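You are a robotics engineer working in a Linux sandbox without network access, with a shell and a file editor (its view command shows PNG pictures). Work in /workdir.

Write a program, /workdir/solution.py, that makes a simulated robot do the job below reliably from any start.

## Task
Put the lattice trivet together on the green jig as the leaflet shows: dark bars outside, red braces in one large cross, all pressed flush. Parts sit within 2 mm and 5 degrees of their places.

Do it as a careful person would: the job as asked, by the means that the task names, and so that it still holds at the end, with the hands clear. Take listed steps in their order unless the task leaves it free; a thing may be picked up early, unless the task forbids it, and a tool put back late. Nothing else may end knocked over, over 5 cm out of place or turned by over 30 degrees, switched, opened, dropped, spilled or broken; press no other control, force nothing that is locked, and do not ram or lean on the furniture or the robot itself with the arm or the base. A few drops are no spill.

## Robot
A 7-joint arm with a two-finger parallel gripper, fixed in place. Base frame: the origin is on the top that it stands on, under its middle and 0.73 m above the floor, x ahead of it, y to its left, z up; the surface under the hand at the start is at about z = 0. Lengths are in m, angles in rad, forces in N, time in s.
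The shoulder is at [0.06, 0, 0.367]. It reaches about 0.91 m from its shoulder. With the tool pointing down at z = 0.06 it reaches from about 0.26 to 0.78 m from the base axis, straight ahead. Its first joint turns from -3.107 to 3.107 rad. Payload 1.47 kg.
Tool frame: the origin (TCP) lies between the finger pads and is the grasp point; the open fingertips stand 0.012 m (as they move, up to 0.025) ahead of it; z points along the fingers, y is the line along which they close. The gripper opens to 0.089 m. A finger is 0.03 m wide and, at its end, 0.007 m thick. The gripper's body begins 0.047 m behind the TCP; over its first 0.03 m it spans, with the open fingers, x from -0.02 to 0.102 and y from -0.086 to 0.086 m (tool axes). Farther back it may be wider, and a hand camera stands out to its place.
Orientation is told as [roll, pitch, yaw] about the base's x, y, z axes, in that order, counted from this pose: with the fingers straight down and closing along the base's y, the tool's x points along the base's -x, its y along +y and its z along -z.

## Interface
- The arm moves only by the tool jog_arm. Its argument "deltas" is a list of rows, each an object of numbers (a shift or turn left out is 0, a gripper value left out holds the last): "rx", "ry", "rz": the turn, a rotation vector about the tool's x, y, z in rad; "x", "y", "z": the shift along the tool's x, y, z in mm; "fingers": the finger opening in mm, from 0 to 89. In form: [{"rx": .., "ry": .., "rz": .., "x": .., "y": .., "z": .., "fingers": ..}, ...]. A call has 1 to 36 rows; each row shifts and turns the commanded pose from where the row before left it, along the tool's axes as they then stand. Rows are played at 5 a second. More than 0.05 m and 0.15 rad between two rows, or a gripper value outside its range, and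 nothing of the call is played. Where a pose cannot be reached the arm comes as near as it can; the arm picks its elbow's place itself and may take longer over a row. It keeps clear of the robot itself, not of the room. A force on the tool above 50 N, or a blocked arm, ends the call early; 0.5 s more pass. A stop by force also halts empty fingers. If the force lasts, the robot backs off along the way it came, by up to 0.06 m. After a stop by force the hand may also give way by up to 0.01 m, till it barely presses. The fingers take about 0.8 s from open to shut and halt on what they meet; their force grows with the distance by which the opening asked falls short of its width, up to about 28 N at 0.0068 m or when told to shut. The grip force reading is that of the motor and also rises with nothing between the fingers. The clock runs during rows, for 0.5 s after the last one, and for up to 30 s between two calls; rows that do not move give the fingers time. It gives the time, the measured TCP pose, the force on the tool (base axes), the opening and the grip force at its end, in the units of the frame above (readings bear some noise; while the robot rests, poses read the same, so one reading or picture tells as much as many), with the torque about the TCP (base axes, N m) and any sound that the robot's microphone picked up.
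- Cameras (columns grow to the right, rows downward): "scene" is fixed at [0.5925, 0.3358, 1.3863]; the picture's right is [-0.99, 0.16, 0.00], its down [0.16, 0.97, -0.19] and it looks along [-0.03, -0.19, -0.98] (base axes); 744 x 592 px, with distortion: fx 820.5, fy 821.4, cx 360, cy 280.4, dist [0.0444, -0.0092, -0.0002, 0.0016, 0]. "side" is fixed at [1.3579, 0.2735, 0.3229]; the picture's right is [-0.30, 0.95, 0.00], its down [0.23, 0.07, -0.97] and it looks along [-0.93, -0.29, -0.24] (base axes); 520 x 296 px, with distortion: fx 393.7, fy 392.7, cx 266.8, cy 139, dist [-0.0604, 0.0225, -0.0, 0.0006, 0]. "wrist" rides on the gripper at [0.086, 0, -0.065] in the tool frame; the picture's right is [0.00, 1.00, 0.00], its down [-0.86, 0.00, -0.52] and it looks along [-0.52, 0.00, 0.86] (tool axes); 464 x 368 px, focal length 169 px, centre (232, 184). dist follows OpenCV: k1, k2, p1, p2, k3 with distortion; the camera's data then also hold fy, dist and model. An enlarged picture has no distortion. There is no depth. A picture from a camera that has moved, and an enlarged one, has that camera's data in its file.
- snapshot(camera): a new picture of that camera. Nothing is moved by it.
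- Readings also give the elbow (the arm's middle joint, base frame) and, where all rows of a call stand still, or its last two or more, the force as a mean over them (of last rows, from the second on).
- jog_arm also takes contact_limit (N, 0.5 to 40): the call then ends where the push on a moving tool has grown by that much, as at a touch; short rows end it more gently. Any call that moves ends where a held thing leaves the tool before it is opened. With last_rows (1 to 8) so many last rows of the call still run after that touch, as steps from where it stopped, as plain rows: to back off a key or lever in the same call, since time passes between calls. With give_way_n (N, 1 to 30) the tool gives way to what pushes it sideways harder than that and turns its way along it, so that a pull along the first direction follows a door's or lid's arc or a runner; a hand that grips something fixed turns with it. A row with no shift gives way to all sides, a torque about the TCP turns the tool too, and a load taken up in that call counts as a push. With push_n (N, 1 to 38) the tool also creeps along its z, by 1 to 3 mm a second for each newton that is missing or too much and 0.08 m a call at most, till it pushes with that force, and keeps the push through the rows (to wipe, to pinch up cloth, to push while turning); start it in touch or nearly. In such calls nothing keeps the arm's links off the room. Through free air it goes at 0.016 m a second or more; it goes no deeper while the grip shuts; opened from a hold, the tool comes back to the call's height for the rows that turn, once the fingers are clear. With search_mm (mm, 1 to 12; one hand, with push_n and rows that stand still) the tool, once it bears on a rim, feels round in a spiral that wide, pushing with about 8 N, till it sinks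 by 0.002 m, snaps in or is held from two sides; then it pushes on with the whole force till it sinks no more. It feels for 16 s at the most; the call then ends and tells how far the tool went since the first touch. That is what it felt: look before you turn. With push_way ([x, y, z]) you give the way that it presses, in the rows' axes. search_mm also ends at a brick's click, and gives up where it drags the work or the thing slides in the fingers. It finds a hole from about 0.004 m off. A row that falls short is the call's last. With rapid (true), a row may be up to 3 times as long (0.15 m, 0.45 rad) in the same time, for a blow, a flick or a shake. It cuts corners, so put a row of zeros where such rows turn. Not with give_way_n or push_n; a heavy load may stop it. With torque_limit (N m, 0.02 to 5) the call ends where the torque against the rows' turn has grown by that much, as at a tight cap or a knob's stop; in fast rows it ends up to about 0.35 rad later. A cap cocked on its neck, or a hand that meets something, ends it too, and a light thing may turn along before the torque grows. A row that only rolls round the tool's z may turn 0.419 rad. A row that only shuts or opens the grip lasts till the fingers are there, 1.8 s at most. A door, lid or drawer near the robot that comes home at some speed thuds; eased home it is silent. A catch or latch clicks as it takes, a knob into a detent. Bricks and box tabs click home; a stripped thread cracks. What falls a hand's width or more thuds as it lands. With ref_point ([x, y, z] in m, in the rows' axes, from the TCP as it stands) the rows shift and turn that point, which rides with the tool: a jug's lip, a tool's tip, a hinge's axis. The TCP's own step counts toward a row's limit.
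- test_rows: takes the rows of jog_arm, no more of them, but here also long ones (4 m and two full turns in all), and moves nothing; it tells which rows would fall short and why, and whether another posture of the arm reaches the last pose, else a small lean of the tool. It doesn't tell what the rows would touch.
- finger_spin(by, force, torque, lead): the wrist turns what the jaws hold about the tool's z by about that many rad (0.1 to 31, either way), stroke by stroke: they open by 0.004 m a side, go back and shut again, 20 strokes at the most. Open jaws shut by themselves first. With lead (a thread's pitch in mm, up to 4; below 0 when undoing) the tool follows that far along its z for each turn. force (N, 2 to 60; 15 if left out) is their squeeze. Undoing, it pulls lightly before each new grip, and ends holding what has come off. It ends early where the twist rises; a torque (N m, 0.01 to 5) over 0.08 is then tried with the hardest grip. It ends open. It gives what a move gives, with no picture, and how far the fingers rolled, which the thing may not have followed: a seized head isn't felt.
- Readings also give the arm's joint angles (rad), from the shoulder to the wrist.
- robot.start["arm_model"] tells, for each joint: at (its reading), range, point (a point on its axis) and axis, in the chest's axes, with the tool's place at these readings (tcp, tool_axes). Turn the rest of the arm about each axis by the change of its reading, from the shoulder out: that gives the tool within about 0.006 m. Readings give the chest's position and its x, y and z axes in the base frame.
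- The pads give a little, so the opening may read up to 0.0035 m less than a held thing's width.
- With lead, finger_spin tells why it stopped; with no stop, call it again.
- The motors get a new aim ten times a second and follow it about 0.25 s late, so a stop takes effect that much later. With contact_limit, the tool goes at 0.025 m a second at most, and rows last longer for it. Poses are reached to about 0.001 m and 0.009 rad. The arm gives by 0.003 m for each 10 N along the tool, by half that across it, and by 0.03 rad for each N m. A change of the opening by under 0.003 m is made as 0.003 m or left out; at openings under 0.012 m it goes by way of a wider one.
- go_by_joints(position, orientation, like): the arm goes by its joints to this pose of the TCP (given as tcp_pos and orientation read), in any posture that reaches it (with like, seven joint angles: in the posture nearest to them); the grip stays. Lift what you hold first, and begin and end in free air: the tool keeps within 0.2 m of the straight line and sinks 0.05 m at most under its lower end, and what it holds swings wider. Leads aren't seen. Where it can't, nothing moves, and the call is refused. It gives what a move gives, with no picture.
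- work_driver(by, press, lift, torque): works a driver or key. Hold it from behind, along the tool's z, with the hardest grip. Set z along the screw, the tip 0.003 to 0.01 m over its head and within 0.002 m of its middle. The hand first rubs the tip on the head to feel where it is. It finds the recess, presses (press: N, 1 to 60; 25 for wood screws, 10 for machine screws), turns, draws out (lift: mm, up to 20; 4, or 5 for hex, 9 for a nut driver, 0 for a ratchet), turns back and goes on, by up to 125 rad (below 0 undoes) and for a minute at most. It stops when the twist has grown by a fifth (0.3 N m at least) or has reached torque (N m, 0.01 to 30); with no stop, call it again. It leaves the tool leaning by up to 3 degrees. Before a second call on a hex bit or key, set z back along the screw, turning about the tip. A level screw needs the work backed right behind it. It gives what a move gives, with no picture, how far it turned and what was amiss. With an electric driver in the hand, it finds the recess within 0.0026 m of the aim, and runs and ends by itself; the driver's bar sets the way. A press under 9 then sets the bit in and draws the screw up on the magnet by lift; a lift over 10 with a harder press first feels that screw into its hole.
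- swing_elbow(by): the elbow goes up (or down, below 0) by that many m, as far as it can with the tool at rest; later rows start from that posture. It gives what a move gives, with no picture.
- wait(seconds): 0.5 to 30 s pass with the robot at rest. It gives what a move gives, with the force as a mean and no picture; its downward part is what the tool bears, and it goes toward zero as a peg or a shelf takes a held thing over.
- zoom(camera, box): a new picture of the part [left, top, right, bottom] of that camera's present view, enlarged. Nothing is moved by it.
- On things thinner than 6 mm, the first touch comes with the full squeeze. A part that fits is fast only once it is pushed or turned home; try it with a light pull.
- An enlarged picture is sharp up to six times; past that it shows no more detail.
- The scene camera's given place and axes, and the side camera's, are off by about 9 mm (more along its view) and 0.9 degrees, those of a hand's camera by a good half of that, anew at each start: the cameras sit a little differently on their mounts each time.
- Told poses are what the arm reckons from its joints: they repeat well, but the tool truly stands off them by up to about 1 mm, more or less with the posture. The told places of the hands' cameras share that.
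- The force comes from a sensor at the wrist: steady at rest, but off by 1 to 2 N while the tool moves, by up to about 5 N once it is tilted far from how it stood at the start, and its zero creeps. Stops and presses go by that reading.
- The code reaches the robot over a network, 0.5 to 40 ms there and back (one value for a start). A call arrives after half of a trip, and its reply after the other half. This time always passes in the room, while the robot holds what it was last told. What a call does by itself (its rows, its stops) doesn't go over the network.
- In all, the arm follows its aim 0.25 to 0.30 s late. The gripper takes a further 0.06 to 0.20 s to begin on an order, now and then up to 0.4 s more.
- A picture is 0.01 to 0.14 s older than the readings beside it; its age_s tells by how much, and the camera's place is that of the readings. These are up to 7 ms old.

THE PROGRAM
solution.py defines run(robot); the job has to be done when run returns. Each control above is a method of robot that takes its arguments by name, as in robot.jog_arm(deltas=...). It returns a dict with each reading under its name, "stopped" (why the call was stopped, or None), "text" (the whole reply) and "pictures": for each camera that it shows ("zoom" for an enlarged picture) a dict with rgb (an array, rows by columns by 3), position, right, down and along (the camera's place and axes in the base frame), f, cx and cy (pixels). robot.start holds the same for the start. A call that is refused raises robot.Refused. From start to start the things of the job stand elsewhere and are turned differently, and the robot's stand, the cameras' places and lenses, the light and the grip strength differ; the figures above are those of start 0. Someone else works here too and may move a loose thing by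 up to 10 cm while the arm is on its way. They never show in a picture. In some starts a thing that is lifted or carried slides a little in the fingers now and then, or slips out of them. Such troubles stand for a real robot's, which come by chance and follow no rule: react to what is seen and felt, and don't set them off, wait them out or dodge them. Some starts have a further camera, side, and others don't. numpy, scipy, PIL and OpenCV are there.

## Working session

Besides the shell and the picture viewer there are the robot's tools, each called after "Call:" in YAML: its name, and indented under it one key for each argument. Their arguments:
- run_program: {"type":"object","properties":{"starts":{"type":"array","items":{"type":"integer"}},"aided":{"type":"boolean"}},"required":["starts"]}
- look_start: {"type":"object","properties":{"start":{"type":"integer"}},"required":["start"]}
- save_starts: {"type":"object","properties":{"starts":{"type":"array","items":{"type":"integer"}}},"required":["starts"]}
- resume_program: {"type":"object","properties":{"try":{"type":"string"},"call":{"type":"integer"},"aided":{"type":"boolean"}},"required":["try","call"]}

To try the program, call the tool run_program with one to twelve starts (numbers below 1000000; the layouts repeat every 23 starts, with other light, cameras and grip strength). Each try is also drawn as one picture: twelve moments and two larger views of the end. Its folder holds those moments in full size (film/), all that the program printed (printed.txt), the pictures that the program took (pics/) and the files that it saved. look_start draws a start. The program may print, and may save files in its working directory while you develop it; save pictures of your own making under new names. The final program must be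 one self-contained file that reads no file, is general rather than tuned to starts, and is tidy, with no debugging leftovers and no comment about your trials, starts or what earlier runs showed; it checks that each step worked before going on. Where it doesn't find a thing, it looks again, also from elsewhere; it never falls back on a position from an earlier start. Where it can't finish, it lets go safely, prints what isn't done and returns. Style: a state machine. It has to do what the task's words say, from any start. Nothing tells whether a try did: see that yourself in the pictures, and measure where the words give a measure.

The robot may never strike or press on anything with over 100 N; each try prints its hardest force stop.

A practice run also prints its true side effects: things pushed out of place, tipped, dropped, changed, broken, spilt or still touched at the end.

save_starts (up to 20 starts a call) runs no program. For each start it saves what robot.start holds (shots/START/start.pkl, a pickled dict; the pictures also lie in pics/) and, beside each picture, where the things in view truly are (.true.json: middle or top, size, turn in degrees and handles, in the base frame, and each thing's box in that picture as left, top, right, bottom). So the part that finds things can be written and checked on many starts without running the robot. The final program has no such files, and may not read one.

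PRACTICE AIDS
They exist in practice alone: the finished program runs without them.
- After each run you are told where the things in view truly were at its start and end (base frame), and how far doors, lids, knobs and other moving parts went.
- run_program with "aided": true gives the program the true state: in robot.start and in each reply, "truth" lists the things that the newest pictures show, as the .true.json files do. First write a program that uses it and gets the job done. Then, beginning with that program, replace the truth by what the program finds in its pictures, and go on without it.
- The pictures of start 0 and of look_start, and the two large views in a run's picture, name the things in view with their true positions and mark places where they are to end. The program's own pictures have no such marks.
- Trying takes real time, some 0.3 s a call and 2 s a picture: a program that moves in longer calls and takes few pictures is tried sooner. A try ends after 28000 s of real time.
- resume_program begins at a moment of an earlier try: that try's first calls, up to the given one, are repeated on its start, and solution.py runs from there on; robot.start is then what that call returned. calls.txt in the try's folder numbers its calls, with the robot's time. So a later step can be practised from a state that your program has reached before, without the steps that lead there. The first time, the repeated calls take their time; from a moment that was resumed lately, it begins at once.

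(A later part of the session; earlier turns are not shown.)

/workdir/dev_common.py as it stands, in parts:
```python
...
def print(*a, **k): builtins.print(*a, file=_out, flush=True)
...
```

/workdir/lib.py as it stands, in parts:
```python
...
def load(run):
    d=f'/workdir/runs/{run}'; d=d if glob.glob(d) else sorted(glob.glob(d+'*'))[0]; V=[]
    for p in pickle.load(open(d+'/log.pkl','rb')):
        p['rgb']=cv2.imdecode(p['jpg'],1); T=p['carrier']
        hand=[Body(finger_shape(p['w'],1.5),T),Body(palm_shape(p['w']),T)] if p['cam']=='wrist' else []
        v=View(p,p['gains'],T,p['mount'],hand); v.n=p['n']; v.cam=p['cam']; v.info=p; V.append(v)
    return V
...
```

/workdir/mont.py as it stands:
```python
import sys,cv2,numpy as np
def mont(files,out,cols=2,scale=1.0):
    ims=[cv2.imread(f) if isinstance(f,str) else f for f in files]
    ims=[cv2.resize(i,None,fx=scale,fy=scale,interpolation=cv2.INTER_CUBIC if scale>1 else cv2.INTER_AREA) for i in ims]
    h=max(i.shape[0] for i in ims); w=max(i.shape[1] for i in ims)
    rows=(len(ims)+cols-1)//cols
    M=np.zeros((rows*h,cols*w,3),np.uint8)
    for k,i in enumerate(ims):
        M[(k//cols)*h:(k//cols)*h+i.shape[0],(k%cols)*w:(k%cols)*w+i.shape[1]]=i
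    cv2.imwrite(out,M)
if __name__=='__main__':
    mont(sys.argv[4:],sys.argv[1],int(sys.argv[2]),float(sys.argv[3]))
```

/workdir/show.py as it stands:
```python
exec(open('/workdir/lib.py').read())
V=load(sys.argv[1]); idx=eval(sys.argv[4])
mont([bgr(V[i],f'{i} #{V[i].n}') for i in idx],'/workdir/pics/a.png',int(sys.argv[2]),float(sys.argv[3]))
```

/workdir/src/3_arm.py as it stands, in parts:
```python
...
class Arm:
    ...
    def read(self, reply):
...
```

```bash
cd /workdir && awk '/#345 /,/#450 /' runs/020_start54/log.txt | grep -v " test " | cut -c1-190 | head -150
```

```text
   #345 jog n12  [474.    4.3  69.6] F [-0.2, -0.4, -0.3] w 22.0 M [0.08, -0.03, 0.01] q [ 0.1  0.4 -0.1  2.4  0.1  0.3 -1.6] t 484.0  {'stops so far': 3}
INJECT 22 29
Setback: injected.
STATE recover 6
   #346 jog n5  [473.8   3.3 110.5] F [-0.3, -0.5, -0.3] w 22.0 M [0.1, -0.03, 0.01] q [ 0.1  0.3 -0.1  2.5  0.1  0.4 -1.6] t 485.6  {'mean force': [-0.43, -0.42, -0.32], 'stops so far': 3}
STATE choose 6
CHECKPOINT 346
STATE rescue 6
   #348 jog n16  [480.9  44.2 102.8] F [-0.1, -0.4, -0.3] w 24.7 M [0.1, -0.02, 0.01] q [ 0.5  0.3 -0.4  2.4  0.3  0.4 -0.1] t 490.1  {'mean force': [-0.2, -0.41, -0.56], 'stops so far': 3}
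   #351 jog n6  [482.  -44.6 102.3] F [-0.5, -0.5, -0.6] w 24.7 M [0.11, -0.05, 0.01] q [ 0.3  0.3 -0.4  2.4  0.3  0.4 -0.3] t 492.7  {'mean force': [-0.34, -0.67, -0.5], 'stops so far': 3}
   #354 jog n10  [337.9 -44.7  62.4] F [-0.1, -0.2, -0.7] w 24.7 M [0.05, -0.07, -0.01] q [ 1.4  0.6 -1.1  3.   2.7  0.8 -2.3] t 497.0  {'mean force': [-0.25, -0.18, -0.84], 'stops so far': 
    stray 3020 481.68960000000004
    id light [456.3  -4.3  36.6] [0.107 0.115 0.017 0.127]
    stray at [456.67   -4.4    36.276] 0.00874810421575888 [456.557  -4.115  36.618] [-0.    -0.009 -1.   ] 0.016601647957795417
    off 45.35925338485916
STATE take 6
   #357 jog n21  [457.5  -0.5  97.9] F [-0.4, -0.5, -0.9] w 24.7 M [0.09, -0.05, 0.01] q [ 1.2  0.7 -1.1  2.4  1.1  0.7 -2. ] t 502.7  {'mean force': [-0.28, -0.49, -0.84], 'stops so far': 3
    grasp [397.336  -0.003  63.6     1.313  -0.      0.   ] 24 [ 3.    -0.    26.983]
    refit light 1.0 0.001 [0.462 0.099 0.02 ]
   #360 jog n12  [457.9  -1.9  79.5] F [-0.2, -0.5, -0.6] w 24.7 M [0.09, -0.02, 0.01] q [ 1.2  0.7 -1.1  2.4  1.1  0.7 -2.1] t 505.8  {'mean force': [-0.25, -0.66, -0.44], 'stops so far': 3
   #361 jog n10 {'contact_limit': 6} [458.6  -1.4  63.9] F [-0.4, -0.4, -0.4] w 24.7 M [0.09, -0.04, 0.01] q [ 1.1  0.7 -1.   2.4  1.2  0.7 -2.2] t 508.3  {'mean force': [-0.42, -0.45, -0.59
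   #362 jog n1  [458.6  -1.4  64. ] F [-0.6, -0.3, -0.3] w 12.2 M [0.09, -0.07, 0.01] q [ 1.1  0.7 -1.   2.4  1.2  0.7 -2.1] t 509.4  {'mean force': [-0.5, -0.39, -0.4], 'stops so far': 3}
   #363 jog n7  [457.9  -1.4  92.7] F [-0.3, -0.5, -0.8] w 12.2 M [0.11, -0.03, 0.01] q [ 1.2  0.7 -1.1  2.4  1.1  0.7 -2.1] t 511.4  {'mean force': [-0.38, -0.6, -0.6], 'stops so far': 3}
    held same  0.98 0.98 -0.12 [-2.852  0.144 27.147] d [ 0.08   0.144 -0.211] [-0.005 -0.922 -1.767]
STATE set_down 6
   #367 jog n20  [669.9   4.4  55.4] F [-0.3, -0.5, -0.6] w 12.2 M [0.1, -0.03, 0.01] q [ 0.7  1.1 -0.9  1.5  1.   1.  -2.1] t 516.8  {'mean force': [-0.27, -0.47, -0.76], 'stops so far': 3}
    held same  1.0 0.99 -0.29 [-2.851  0.144 26.672] d [ 0.026 -0.    -0.68 ] [ 0.01   3.86  -1.172]
   #370 jog n1  [669.9   4.4  55.4] F [-0.3, -0.4, -0.6] w 12.2 M [0.09, -0.04, 0.01] q [ 0.7  1.1 -0.9  1.5  1.   1.  -2.1] t 517.8  {'stops so far': 3}
   #371 jog n15 {'contact_limit': 4} [670.5   4.3  36. ] F [-0.5, -0.8, -0.2] w 12.2 M [0.16, -0.03, 0.01] q [ 0.6  1.2 -0.8  1.5  1.   0.9 -2.1] t 521.0 stopped in row 13: touch {'stops so 
    down 0.5306417890728952
   #372 jog n4  [670.5   4.3  35.9] F [-0.5, -0.5, -0.6] w 20.9 M [0.09, -0.06, 0.0] q [ 0.6  1.2 -0.8  1.5  1.   0.9 -2.1] t 522.5  {'mean force': [-0.46, -0.52, -0.59], 'stops so far': 3}
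   #373 jog n6  [669.9   4.7  70.3] F [-0.5, -0.4, -0.8] w 20.9 M [0.1, -0.06, 0.0] q [ 0.7  1.1 -0.9  1.5  1.   1.  -2.1] t 524.2  {'mean force': [-0.57, -0.58, -0.62], 'stops so far': 3}
STATE choose 6
   #375 jog n16  [420.7   2.  349. ] F [-0.5, -0.5, -0.6] w 21.3 M [0.1, -0.05, 0.01] q [ 1.8  0.9 -2.1  2.3  0.8  1.5 -0.7] t 528.0  {'mean force': [-0.84, -0.42, -0.43], 'stops so far': 3}
   #376 go_ n0  [419.8   1.4 350.2] F [-0.5, -0.4, -0.6] w 20.9 M [0.09, -0.05, 0.0] q [ 0.  -0.4 -0.   2.4 -0.   1.2  0. ] t 531.7  {'stops so far': 3}
CHECKPOINT 376
STATE take 6
   #378 jog n15  [255.3  13.7  67.7] F [-0.5, -0.5, -0.6] w 23.9 M [0.1, -0.06, 0.02] q [ 0.2  0.  -0.3  3.1 -0.5 -0.  -1.2] t 535.5  {'mean force': [-0.56, -0.3, -0.69], 'stops so far': 3}
    grasp [195.792   0.073  33.433   1.486   0.     -0.   ] 24 [ 3.     0.    25.426]
    refit light 1.0 0.001 [ 0.582 -0.309  0.198]
   #381 jog n12  [256.5  13.8  49. ] F [-0.5, -0.5, -0.7] w 23.9 M [0.11, -0.07, 0.01] q [ 0.3  0.2 -0.4  3.1 -0.5 -0.2 -1.2] t 538.6  {'mean force': [-0.39, -0.54, -0.67], 'stops so far': 3
   #382 jog n10 {'contact_limit': 6} [255.9  13.8  32.8] F [-0.5, -0.5, -0.8] w 23.9 M [0.09, -0.05, 0.02] q [ 0.3  0.3 -0.4  3.1 -0.5 -0.3 -1.2] t 541.1  {'mean force': [-0.28, -0.41, -0.65
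   #383 jog n1  [255.8  13.8  32.7] F [-0.5, -0.5, -0.8] w 12.2 M [0.09, -0.05, 0.01] q [ 0.3  0.3 -0.4  3.1 -0.5 -0.3 -1.2] t 542.3  {'mean force': [-0.43, -0.47, -0.7], 'stops so far': 3}
   #384 jog n7  [256.   13.9  63. ] F [-0.5, -0.5, -0.9] w 12.2 M [0.1, -0.05, 0.01] q [ 0.2  0.1 -0.3  3.1 -0.5 -0.1 -1.2] t 544.2  {'mean force': [-0.44, -0.37, -0.9], 'stops so far': 3}
    held same  1.0 1.0 -0.03 [-3.163  0.142 24.371] d [-0.127  0.142 -0.089] [ 0.03  -0.47  -2.008]
STATE insert 6
   #388 jog n21  [473.2   4.   67.4] F [-0.6, -0.7, -0.8] w 12.2 M [0.14, -0.08, 0.02] q [-0.4  0.4  0.3  2.4 -0.4  0.3 -1.3] t 549.3  {'mean force': [-0.58, -0.63, -0.81], 'stops so far': 3
    held same  1.0 1.0 0.24 [-3.148  0.116 24.502] d [ 0.043 -0.027  0.065] [-0.026 -1.721 -0.678]
    lattice 0.89 [-0.41  -0.008  0.142] [-0.014  0.001  0.495]
   #392 jog n5  [474.    4.4  62.9] F [-0.4, -0.7, -0.8] w 12.2 M [0.12, -0.05, 0.01] q [-0.4  0.4  0.3  2.4 -0.4  0.3 -1.3] t 552.0  {'mean force': [-0.35, -0.74, -0.95], 'stops so far': 3}
    err [  0.579  -0.093 -18.159] [2.009 4.507 0.833] release 0.0
   #393 jog n23 {'contact_limit': 4} [474.5   4.1  44.8] F [-0.8, -0.4, 0.0] w 12.2 M [0.01, -0.08, 0.0] q [-0.3  0.5  0.3  2.4 -0.4  0.3 -1.3] t 556.9 stopped in row 21: touch {'stops so fa
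    above 0.06531918672213521 [-0.421 -0.079] [-0.349 -0.034]
   #394 jog n4  [474.5   4.1  44.8] F [-0.6, -0.4, -0.7] w 20.1 M [0.09, -0.07, 0.01] q [-0.3  0.5  0.3  2.4 -0.4  0.3 -1.3] t 558.4  {'mean force': [-0.66, -0.44, -0.61], 'stops so far': 3}
   #395 jog n4  [474.4   4.3  58.8] F [-0.5, -0.5, -0.7] w 20.1 M [0.09, -0.04, 0.01] q [-0.3  0.4  0.3  2.4 -0.4  0.3 -1.3] t 559.7  {'mean force': [-0.59, -0.4, -0.68], 'stops so far': 3}
STATE press 6
   #396 jog n6  [473.4   1.9  65.2] F [-0.6, -0.5, -0.8] w 0.0 M [0.09, -0.07, 0.0] q [-0.3  0.4  0.3  2.4 -0.4  0.3 -1.3] t 561.5  {'mean force': [-0.57, -0.44, -0.76], 'stops so far': 3}
   #397 jog n16 {'contact_limit': 12} [473.1   1.9  52.2] F [-1.0, -0.3, 0.2] w 0.0 M [0.11, -0.04, 0.01] q [-0.3  0.5  0.2  2.4 -0.4  0.3 -1.3] t 564.8 stopped in row 14: touch {'stops so f
    proud 12 -0.19786936280627287
   #398 jog n6  [472.8   1.3  82.2] F [-0.6, -0.6, -0.7] w 0.0 M [0.11, -0.07, 0.01] q [-0.4  0.4  0.3  2.4 -0.3  0.4 -1.3] t 566.5  {'mean force': [-0.52, -0.56, -0.64], 'stops so far': 3}
STATE choose 7
CHECKPOINT 398
STATE inspect 7
   #400 jog n16  [677.3   0.7  87.5] F [-0.4, -0.5, -0.7] w 23.9 M [0.09, -0.05, 0.01] q [ 0.   0.8  0.   1.6 -0.   0.8  0. ] t 570.4  {'mean force': [-0.26, -0.58, -0.67], 'stops so far': 3
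    refit red 0.0 0.018 [-10.493 -11.408   0.063]
    id light [667.7   1.3   5.4] [0.148 0.134 0.015 0.235]
STATE choose 7
CHECKPOINT 403
STATE take 7
   #405 jog n16  [669.1   4.3  67.4] F [-0.5, -0.5, -0.8] w 23.9 M [0.1, -0.05, 0.01] q [-0.2  0.9  0.3  1.6 -0.4  0.7 -1.3] t 575.2  {'mean force': [-0.48, -0.57, -0.75], 'stops so far': 3}
    grasp [609.782   0.007  33.603   1.565  -0.001   0.   ] 24 [ 3.    -0.    25.427]
    refit light 0.71 0.131 [-7.03  -0.041  0.018]
   #408 jog n12  [662.6   4.2  49.7] F [-0.6, -0.3, -0.7] w 23.9 M [0.06, -0.07, 0.01] q [-0.2  0.9  0.3  1.6 -0.4  0.7 -1.4] t 578.3  {'mean force': [-0.57, -0.31, -0.72], 'stops so far': 3
   #409 jog n10 {'contact_limit': 6} [662.7   4.1  32.8] F [-0.7, -0.3, -0.7] w 23.9 M [0.06, -0.09, 0.01] q [-0.2  0.9  0.3  1.6 -0.4  0.7 -1.3] t 580.9  {'mean force': [-0.64, -0.25, -0.7]
   #410 jog n1  [662.4   3.8  34. ] F [-0.7, -0.3, -0.5] w 12.2 M [0.08, -0.09, 0.0] q [-0.2  0.9  0.3  1.6 -0.4  0.7 -1.3] t 582.0  {'mean force': [-0.67, -0.33, -0.6], 'stops so far': 3}
   #411 jog n7  [662.7   4.3  63.6] F [-0.5, -0.3, -1.0] w 12.2 M [0.07, -0.06, 0.01] q [-0.3  0.9  0.3  1.6 -0.4  0.7 -1.4] t 583.9  {'mean force': [-0.53, -0.31, -0.96], 'stops so far': 3}
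    held SLID  0.57 0.65 5.91 [-0.133  0.182 28.063] d [2.519 0.182 2.258] [-0.128 37.182 -2.618]
STATE insert 7
   #415 jog n16  [524.7   2.8  69.2] F [-0.6, -0.6, -1.0] w 12.2 M [0.1, -0.07, 0.02] q [-0.3  0.5  0.3  2.2 -0.4  0.4 -1.2] t 588.1  {'mean force': [-0.57, -0.58, -1.01], 'stops so far': 3}
    held same  0.77 0.75 0.37 [-0.224  0.141 27.182] d [-0.091 -0.041 -0.881] [ -0.062 -12.691  -0.715]
    lattice 0.91 [-0.244  0.13  -0.153] [ 0.21  -0.511  0.245]
   #419 jog n6  [526.4   2.5  66.9] F [-0.7, -0.7, -0.8] w 12.2 M [0.11, -0.1, 0.02] q [-0.3  0.5  0.3  2.2 -0.4  0.4 -1.2] t 591.4  {'mean force': [-0.58, -0.65, -0.82], 'stops so far': 3}
    err [ -0.461   0.466 -18.905] [-3.566 -3.477  0.116] release 0.0
   #420 jog n25 {'contact_limit': 4} [526.2   2.   56.6] F [-1.0, -0.5, 0.2] w 12.2 M [0.17, -0.07, 0.03] q [-0.3  0.6  0.3  2.2 -0.4  0.4 -1.2] t 594.6 stopped in row 13: touch {'stops so f
    above 8.609321678423797 [ 0.561 -0.675] [ 0.418 -0.045]
   #421 jog n5  [526.3   1.7  56.5] F [-2.3, -0.9, 3.5] w 12.2 M [0.36, -0.02, 0.03] q [-0.3  0.6  0.3  2.2 -0.4  0.4 -1.2] t 596.1  {'mean force': [-2.33, -0.91, 3.56], 'stops so far': 3}
      push 8.509321678423802 [ 0.265 -0.575] [-0.426 -1.732 -4.374] [ 0.08   0.25  -0.012]
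   #422 jog n2  [526.    1.8  58.3] F [-0.5, -0.3, -0.8] w 12.2 M [0.05, -0.07, 0.01] q [-0.3  0.5  0.3  2.2 -0.4  0.4 -1.2] t 597.0  {'stops so far': 3}
   #423 jog n15 {'contact_limit': 4} [526.1   2.   56.3] F [-0.5, -0.2, -0.2] w 12.2 M [0.11, -0.05, 0.01] q [-0.3  0.6  0.3  2.2 -0.4  0.4 -1.2] t 598.6 stopped in row 5: touch {'stops so f
    above 8.309321678423807 [ 0.572 -0.777] [ 0.342 -0.694]
   #424 jog n5  [526.    1.8  56.2] F [-1.0, -0.4, 2.5] w 12.2 M [0.33, -0.06, 0.02] q [-0.3  0.6  0.3  2.2 -0.4  0.4 -1.2] t 600.1  {'mean force': [-0.99, -0.29, 2.41], 'stops so far': 3}
      push 8.209321678423805 [ 0.375 -0.877] [ 0.239 -0.398 -3.243] [ 0.04   0.22  -0.001]
   #425 jog n2  [526.1   2.4  57.6] F [-0.9, -0.6, -1.0] w 12.2 M [0.07, -0.03, -0.01] q [-0.3  0.5  0.3  2.2 -0.4  0.4 -1.2] t 601.0  {'stops so far': 3}
   #426 jog n15 {'contact_limit': 4} [526.    2.7  56.9] F [-1.0, -0.3, -0.1] w 12.2 M [0.14, -0.03, 0.0] q [-0.3  0.5  0.3  2.2 -0.4  0.4 -1.2] t 602.5 stopped in row 5: touch {'stops so fa
    above 8.909321678423801 [ 1.249 -0.876] [ 1.212 -0.044]
   #427 jog n5  [526.3   2.4  56.4] F [-2.3, -0.9, 3.5] w 12.2 M [0.34, 0.01, 0.01] q [-0.3  0.6  0.3  2.2 -0.4  0.4 -1.2] t 604.0  {'mean force': [-2.32, -0.85, 3.54], 'stops so far': 3}
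      push 8.409321678423801 [ 0.968 -0.577] [-0.366 -1.722 -4.356] [0.111 0.23  0.007]
   #428 jog n2  [526.1   2.3  58.5] F [-0.6, -0.7, -0.8] w 12.2 M [0.11, -0.07, 0.03] q [-0.3  0.5  0.3  2.2 -0.4  0.4 -1.2] t 604.9  {'stops so far': 3}
   #429 jog n15 {'contact_limit': 4} [526.4   2.4  56.7] F [-1.0, -0.7, 0.4] w 12.2 M [0.26, -0.06, 0.02] q [-0.3  0.6  0.3  2.2 -0.4  0.4 -1.2] t 606.4 stopped in row 5: touch {'stops so fa
    above 8.709321678423805 [ 0.957 -0.476] [ 1.134 -0.69 ]
   #430 jog n5  [526.3   2.3  56.2] F [-2.0, -1.1, 3.4] w 12.2 M [0.42, 0.0, 0.01] q [-0.3  0.6  0.3  2.2 -0.4  0.4 -1.2] t 608.0  {'mean force': [-2.07, -1.0, 3.47], 'stops so far': 3}
      push 8.209321678423805 [ 0.876 -0.578] [-0.512 -1.472 -4.28 ] [0.101 0.31  0.007]
   #431 jog n2  [525.1   1.4  57.7] F [-0.2, -0.5, -0.9] w 12.2 M [0.07, -0.11, 0.01] q [-0.3  0.5  0.3  2.2 -0.4  0.4 -1.2] t 608.9  {'stops so far': 3}
   #432 jog n15 {'contact_limit': 4} [525.6   1.6  56.1] F [-0.6, -0.3, -0.2] w 12.2 M [0.11, -0.06, 0.03] q [-0.3  0.6  0.3  2.2 -0.4  0.4 -1.2] t 610.4 stopped in row 5: touch {'stops so f
    above 8.109321678423797 [ 0.178 -1.277] [ 1.019 -1.282]
   #433 jog n5  [526.1   2.1  55.6] F [-1.7, -0.8, 3.6] w 12.2 M [0.4, -0.01, 0.11] q [-0.3  0.6  0.3  2.2 -0.4  0.4 -1.2] t 611.9  {'mean force': [-1.84, -1.04, 3.74], 'stops so far': 3}
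      push 7.609321678423797 [ 0.698 -0.78 ] [-0.562 -1.241 -4.547] [ 0.087  0.29  -0.092]
   #434 jog n2  [524.8   1.7  57.9] F [1.8, -0.6, -1.3] w 12.2 M [0.13, -0.13, 0.04] q [-0.3  0.5  0.3  2.2 -0.4  0.4 -1.2] t 612.9  {'stops so far': 3}
   #435 jog n15 {'contact_limit': 4} [525.3   1.6  56.4] F [0.0, -0.3, 0.4] w 12.2 M [0.2, -0.08, 0.05] q [-0.3  0.5  0.3  2.2 -0.4  0.4 -1.2] t 614.4 stopped in row 5: touch {'stops so far'
    above 8.409321678423801 [ 0.167 -1.575] [ 0.853 -1.821]
   #436 jog n5  [525.3   1.1  55.9] F [-0.1, 0.1, 2.8] w 12.2 M [0.36, -0.03, 0.04] q [-0.3  0.6  0.3  2.2 -0.4  0.4 -1.2] t 615.9  {'mean force': [-0.23, 0.14, 2.95], 'stops so far': 3}
      push 7.909321678423801 [-0.314 -1.577] [ 0.65   0.364 -3.795] [ 0.07   0.25  -0.022]
   #437 jog n2  [524.9   1.9  58.2] F [1.4, -0.8, -1.1] w 12.2 M [0.06, -0.11, 0.05] q [-0.3  0.5  0.3  2.2 -0.4  0.4 -1.2] t 616.8  {'stops so far': 3}
   #438 jog n15 {'contact_limit': 4} [525.4   2.1  56.4] F [-0.6, -0.3, 0.6] w 12.2 M [0.21, -0.09, 0.02] q [-0.3  0.5  0.3  2.2 -0.4  0.4 -1.2] t 618.4 stopped in row 5: touch {'stops so fa
    above 8.409321678423801 [ 0.666 -1.476] [ 1.276 -1.629]
   #439 jog n5  [525.3   1.6  55.5] F [-0.7, -0.2, 2.9] w 12.2 M [0.39, -0.08, 0.03] q [-0.3  0.6  0.3  2.2 -0.4  0.4 -1.2] t 619.9  {'mean force': [-0.67, -0.09, 3.02], 'stops so far': 3}
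      push 7.509321678423802 [ 0.2   -1.579] [ 0.417 -0.076 -3.859] [ 0.02  0.28 -0.01]
   #440 jog n2  [526.1  -0.2  57. ] F [-0.9, -0.7, -0.6] w 12.2 M [0.07, -0.03, 0.05] q [-0.3  0.5  0.3  2.2 -0.4  0.4 -1.2] t 620.8  {'stops so far': 3}
   #441 jog n15 {'contact_limit': 4} [526.2   0.   55.9] F [-0.7, -0.5, -0.4] w 12.2 M [0.11, -0.04, 0.03] q [-0.3  0.6  0.3  2.2 -0.4  0.4 -1.2] t 622.3 stopped in row 5: touch {'stops so f
    above 7.909321678423801 [-1.412 -0.674] [-0.354 -0.048]
   #442 jog n5  [526.3   0.1  55.3] F [-2.1, -1.1, 3.3] w 12.2 M [0.36, 0.02, 0.04] q [-0.3  0.6  0.3  2.2 -0.4  0.4 -1.2] t 623.8  {'mean force': [-2.21, -1.0, 3.32], 'stops so far': 3}
      push 7.309321678423807 [-1.289 -0.577] [-0.507 -1.613 -4.13 ] [ 0.12   0.25  -0.023]
   #443 jog n2  [526.3   0.   57.2] F [-0.7, -0.4, -1.0] w 12.2 M [0.08, -0.08, 0.03] q [-0.3  0.5  0.3  2.2 -0.4  0.4 -1.2] t 624.8  {'stops so far': 3}
   #444 jog n14 {'contact_limit': 4} [526.2   0.1  55.6] F [-0.9, -0.3, 0.4] w 12.2 M [0.16, -0.05, 0.03] q [-0.3  0.6  0.3  2.2 -0.4  0.4 -1.2] t 626.3 stopped in row 5: touch {'stops so fa
    above 7.609321678423797 [-1.301 -0.676] [-0.466 -0.669]
   #445 jog n5  [526.3  -0.3  55.2] F [-2.2, -1.2, 3.5] w 12.2 M [0.39, -0.02, 0.05] q [-0.3  0.6  0.3  2.2 -0.4  0.4 -1.2] t 627.8  {'mean force': [-2.18, -1.11, 3.57], 'stops so far': 3}
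      push 7.209321678423798 [-1.685 -0.577] [-0.626 -1.582 -4.376] [ 0.079  0.28  -0.032]
   #446 jog n2  [525.4  -0.9  57.7] F [-0.5, -0.7, -0.8] w 12.2 M [0.11, -0.07, 0.02] q [-0.3  0.5  0.3  2.2 -0.4  0.4 -1.2] t 628.7  {'stops so far': 3}
   #447 jog n14 {'contact_limit': 4} [525.6  -0.6  55.9] F [-0.6, -0.4, 0.2] w 12.2 M [0.2, -0.07, 0.03] q [-0.3  0.6  0.3  2.2 -0.4  0.4 -1.2] t 630.2 stopped in row 5: touch {'stops so far
    above 7.909321678423801 [-2.013 -1.273] [-0.669 -1.274]
   #448 jog n5  [525.9  -0.7  55.2] F [-1.5, -1.0, 3.1] w 12.2 M [0.41, -0.01, 0.08] q [-0.3  0.6  0.3  2.2 -0.4  0.4 -1.2] t 631.7  {'mean force': [-1.59, -1.13, 3.23], 'stops so far': 3}
      push 7.209321678423798 [-2.086 -0.976] [-0.632 -0.993 -4.033] [ 0.088  0.3   -0.062]
   #449 jog n2  [525.2  -1.2  56.4] F [0.4, -0.5, -1.2] w 12.2 M [0.12, -0.06, 0.02] q [-0.3  0.5  0.3  2.2 -0.4  0.4 -1.2] t 632.6  {'stops so far': 3}
   #450 jog n6  [525.8   0.8  69.3] F [-0.5, -0.6, -0.9] w 12.2 M [0.09, -0.06, 0.03] q [-0.3  0.5  0.3  2.2 -0.4  0.4 -1.2] t 634.4  {'mean force': [-0.49, -0.51, -0.95], 'stops so far': 3}
```

```bash
cd /workdir && python3 -c "
exec(open('lib.py').read())
V=load('020_start54')
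print([(i,v.n) for i,v in enumerate(V) if 345<v.n<670])
"
```

```text
[(135, 349), (136, 352), (137, 355), (138, 358), (139, 359), (140, 364), (141, 365), (142, 368), (143, 369), (144, 379), (145, 380), (146, 385), (147, 386), (148, 389), (149, 390), (150, 391), (151, 401), (152, 402), (153, 403), (154, 406), (155, 407), (156, 412), (157, 413), (158, 416), (159, 417), (160, 418), (161, 453), (162, 454), (163, 461), (164, 462), (165, 467), (166, 468), (167, 471), (168, 472), (169, 473), (170, 508), (171, 509), (172, 516), (173, 517), (174, 522), (175, 523), (176, 526), (177, 527), (178, 528), (179, 563), (180, 564), (181, 571), (182, 572), (183, 577), (184, 578), (185, 581), (186, 582), (187, 583), (188, 618), (189, 619), (190, 626), (191, 627), (192, 632), (193, 633), (194, 636), (195, 637), (196, 638), (197, 648), (198, 649), (199, 652), (200, 657), (201, 664), (202, 667)]
```

```bash
cd /workdir && python3 show.py 020_start54 4 1.0 "[142,143,151,152,153,154,155,156,157,158,159,160]"
```

```text
(no output)
```

View /workdir/pics/a.png

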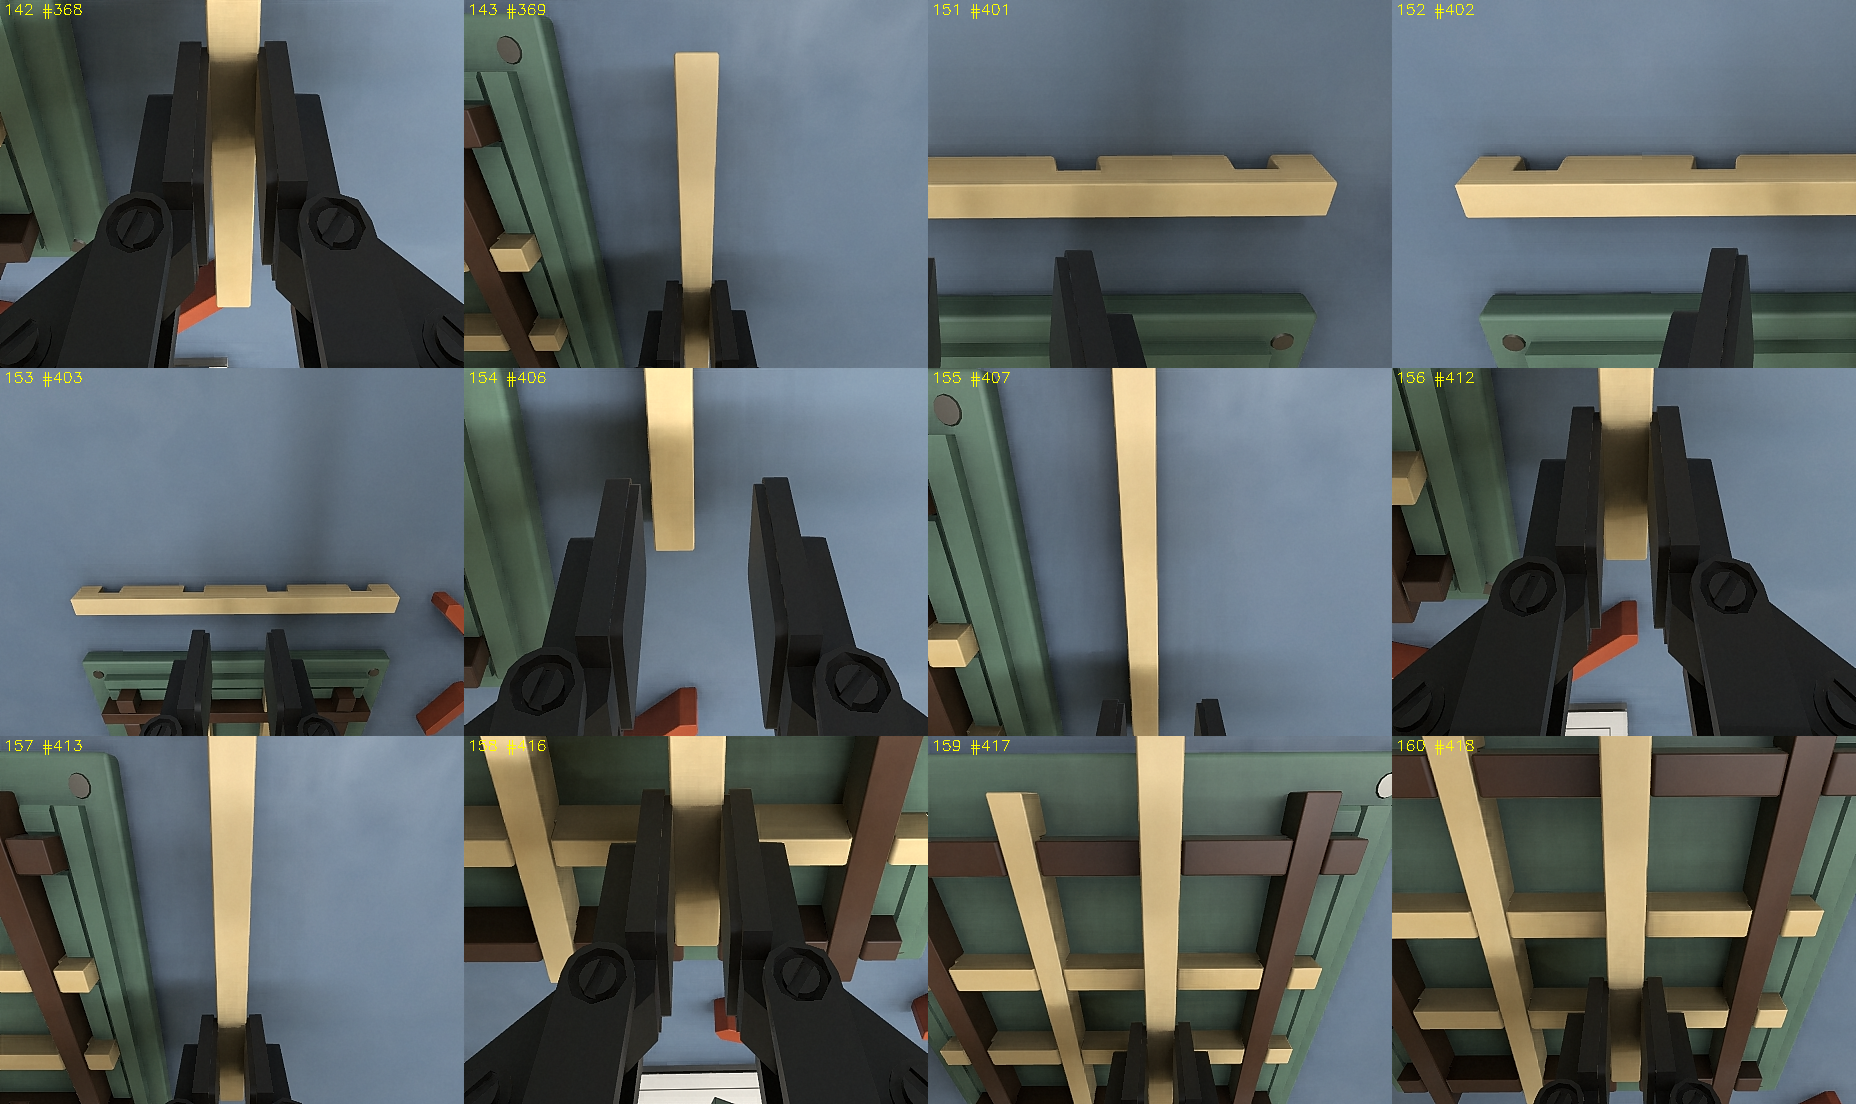

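```bash
cd /workdir && awk '/#615 /,/#660 /' runs/020_start54/log.txt | grep -v " test " | cut -c1-170 | head -80; python3 show.py 020_start54 4 1.0 "[192,193,194,195,196,197,198,199,200,201,202,203]"
```

```text
   #615 jog n6  [524.5   4.   66.5] F [-0.5, -0.3, -1.0] w 12.2 M [0.04, -0.05, 0.02] q [-0.3  0.5  0.3  2.2 -0.4  0.4 -1.3] t 850.4  {'mean force': [-0.58, -0.29, -0.78]
Setback: the part did not go in.
STATE recover 7
STATE set_down 7
   #617 jog n18  [668.8   3.9  53.4] F [-0.7, -0.4, -0.8] w 12.2 M [0.06, -0.08, 0.01] q [-0.2  0.9  0.3  1.6 -0.4  0.7 -1.3] t 855.1  {'mean force': [-0.54, -0.35, -0.83
    held same  0.66 0.64 1.67 [-2.522  0.158 25.21 ] d [ 0.011 -0.011  0.565] [ 0.038 11.325 -0.225]
   #620 jog n1  [669.5   2.1  51.8] F [-0.8, -0.4, -0.8] w 12.2 M [0.06, -0.1, 0.02] q [-0.2  0.9  0.3  1.6 -0.4  0.7 -1.3] t 856.2  {'stops so far': 3}
   #621 jog n15 {'contact_limit': 4} [670.1   0.5  32.6] F [-1.0, -0.5, 0.0] w 12.2 M [0.02, -0.07, 0.0] q [-0.2  0.9  0.3  1.6 -0.4  0.7 -1.4] t 859.6 stopped in row 14:
    down -0.16725634826675417
   #622 jog n4  [670.1   0.5  32.5] F [-0.7, -0.4, -0.6] w 20.9 M [0.07, -0.08, 0.02] q [-0.2  0.9  0.3  1.6 -0.4  0.7 -1.4] t 861.1  {'mean force': [-0.76, -0.38, -0.57]
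   #623 jog n6  [669.9   0.4  67.4] F [-0.6, -0.2, -0.7] w 20.9 M [0.03, -0.06, 0.02] q [-0.3  0.9  0.3  1.6 -0.4  0.7 -1.4] t 862.8  {'mean force': [-0.57, -0.12, -0.68]
STATE choose 7
CHECKPOINT 623
STATE take 7
   #625 jog n4  [670.2   4.8  66.8] F [-0.6, -0.4, -0.5] w 23.9 M [0.07, -0.07, 0.02] q [-0.2  0.9  0.3  1.6 -0.4  0.7 -1.4] t 864.2  {'mean force': [-0.56, -0.43, -0.56]
    grasp [610.007   0.008  33.546   1.566   0.      0.   ] 24 [ 3.     0.    25.423]
    refit light 0.76 0.103 [ 0.236  0.001 -0.04 ]
   #628 jog n11  [669.7   5.2  49.4] F [-0.6, -0.3, -0.7] w 23.9 M [0.06, -0.06, 0.01] q [-0.2  0.9  0.3  1.6 -0.4  0.7 -1.3] t 867.1  {'mean force': [-0.65, -0.22, -0.7]
   #629 jog n10 {'contact_limit': 6} [669.6   4.5  34. ] F [-0.7, -0.4, -0.4] w 23.9 M [0.07, -0.08, 0.02] q [-0.2  0.9  0.3  1.6 -0.4  0.7 -1.3] t 869.6  {'mean force': 
   #630 jog n1  [669.6   4.5  34. ] F [-0.7, -0.4, -0.3] w 12.2 M [0.07, -0.08, 0.01] q [-0.2  0.9  0.3  1.6 -0.4  0.7 -1.3] t 870.8  {'mean force': [-0.65, -0.43, -0.27]
   #631 jog n7  [670.4   4.7  63.2] F [-0.7, -0.3, -0.7] w 12.2 M [0.05, -0.08, 0.02] q [-0.2  0.9  0.3  1.6 -0.4  0.7 -1.4] t 872.7  {'mean force': [-0.58, -0.27, -0.71]
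    held same  0.7 0.7 1.0 [-2.784  0.128 26.099] d [-0.     0.128  0.181] [ 0.015  8.387 -1.502]
STATE insert 7
   #635 jog n17  [525.8   3.9  67.7] F [-0.6, -0.3, -0.7] w 12.2 M [0.06, -0.07, 0.02] q [-0.3  0.5  0.3  2.2 -0.4  0.4 -1.3] t 876.9  {'mean force': [-0.53, -0.27, -0.86
    held same  0.75 0.76 1.8 [-2.169  0.183 26.515] d [0.614 0.077 0.597] [ 0.021 12.295 -2.512]
    lattice 0.9 [ 0.199  0.396 -0.001] [ 0.272 -0.048 -0.843]
   #639 jog n5  [525.7   3.9  65. ] F [-0.8, -0.4, -0.8] w 12.2 M [0.07, -0.1, 0.02] q [-0.3  0.5  0.3  2.2 -0.4  0.4 -1.3] t 879.5  {'mean force': [-0.82, -0.47, -0.82],
    err [  0.295   0.266 -18.962] [5.982 0.129 0.989] release 0.0
   #640 jog n24 {'contact_limit': 4} [525.9   3.8  45.8] F [-0.6, -0.5, -0.2] w 12.2 M [0.08, -0.06, 0.0] q [-0.3  0.6  0.3  2.2 -0.4  0.4 -1.3] t 884.4 stopped in row 22
    above -0.23846165954999776 [0.072 0.582] [-0.014  0.001]
   #641 jog n4  [525.9   3.8  45.8] F [-0.5, -0.3, -0.5] w 20.1 M [0.05, -0.05, 0.02] q [-0.3  0.6  0.3  2.2 -0.4  0.4 -1.3] t 885.9  {'mean force': [-0.58, -0.34, -0.48]
   #642 jog n4  [525.3   4.1  60.8] F [-0.5, -0.2, -0.5] w 20.1 M [0.04, -0.05, 0.01] q [-0.3  0.5  0.3  2.2 -0.4  0.4 -1.3] t 887.2  {'mean force': [-0.51, -0.24, -0.34]
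STATE press 7
   #643 jog n6  [525.9   1.5  65.1] F [-0.5, -0.4, -0.4] w 0.0 M [0.06, -0.05, 0.01] q [-0.3  0.5  0.3  2.2 -0.4  0.4 -1.3] t 889.0  {'mean force': [-0.52, -0.42, -0.41],
   #644 jog n16 {'contact_limit': 12} [526.5   1.2  52.1] F [-0.7, -0.3, 0.4] w 0.0 M [0.05, -0.04, 0.0] q [-0.3  0.6  0.3  2.2 -0.4  0.4 -1.3] t 892.4 stopped in row 14:
    proud 12 -0.2978693628062743
   #645 jog n6  [525.7   1.2  82.3] F [-0.8, -0.3, -0.7] w 0.0 M [0.06, -0.09, 0.02] q [-0.4  0.5  0.3  2.2 -0.4  0.5 -1.3] t 894.1  {'mean force': [-0.73, -0.35, -0.53],
STATE choose 8
CHECKPOINT 645
STATE inspect 8
   #647 jog n14  [557.9 249.4  87.7] F [-0.4, -0.2, -0.5] w 23.9 M [0.04, -0.04, 0.0] q [-0.1  0.8  0.6  1.8 -0.6  0.7 -2. ] t 897.5  {'mean force': [-0.55, -0.2, -0.56],
    id red [443.  170.8   5.1] [0.084 0.284 0.017 0.325 0.122 0.209]
STATE choose 8
CHECKPOINT 649
STATE take 8
   #651 jog n28  [443.6 173.7  68.2] F [-0.4, -0.3, -0.6] w 20.9 M [0.06, -0.05, 0.02] q [ 0.4  0.4  0.   2.4 -0.   0.3  0.7] t 904.4  {'mean force': [-0.42, -0.49, -0.64
    grasp [421.168   0.425  34.729  -0.668  -0.     -0.   ] 22 [ 0.     0.    26.864]
    refit red 0.98 0.002 [-0.325  0.088  0.143]
   #653 jog n11  [444.1 173.7  50.8] F [-0.7, -0.3, -0.6] w 20.9 M [0.05, -0.08, 0.02] q [0.4 0.5 0.  2.4 0.  0.3 0.7] t 907.1  {'mean force': [-0.65, -0.37, -0.73], 'sto
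   #654 jog n10 {'contact_limit': 6} [443.8 173.5  34.9] F [-0.6, -0.4, -0.6] w 20.9 M [0.06, -0.07, 0.02] q [0.4 0.5 0.  2.4 0.  0.2 0.7] t 909.7  {'mean force': [-0.58,
   #655 jog n1  [443.9 173.5  35. ] F [-0.7, -0.4, -0.3] w 9.9 M [0.06, -0.08, 0.03] q [0.4 0.5 0.  2.4 0.  0.2 0.7] t 910.8  {'mean force': [-0.66, -0.41, -0.39], 'stops
   #656 jog n7  [443.7 173.7  64.4] F [-0.8, -0.3, -0.8] w 9.9 M [0.07, -0.1, 0.01] q [0.4 0.4 0.  2.4 0.  0.3 0.7] t 912.8  {'mean force': [-0.71, -0.27, -0.72], 'stops 
    held same  0.89 0.9 0.77 [-0.573  0.187 27.484] d [-0.054  0.187  0.491] [ -0.809 -10.185   0.316]
STATE insert 8
   #659 jog n4  [443.8 173.9  71.6] F [-0.6, -0.4, -1.1] w 9.9 M [0.07, -0.07, 0.01] q [0.4 0.4 0.  2.4 0.  0.3 0.7] t 914.2  {'mean force': [-0.76, -0.5, -0.87], 'stops 
   #660 jog n12  [499.8   1.5  72. ] F [-0.9, -0.2, -0.7] w 22.4 M [0.04, -0.1, 0.01] q [-0.2  0.4  0.2  2.3 -0.2  0.4 -0.6] t 917.1  {'stops so far': 3}
```

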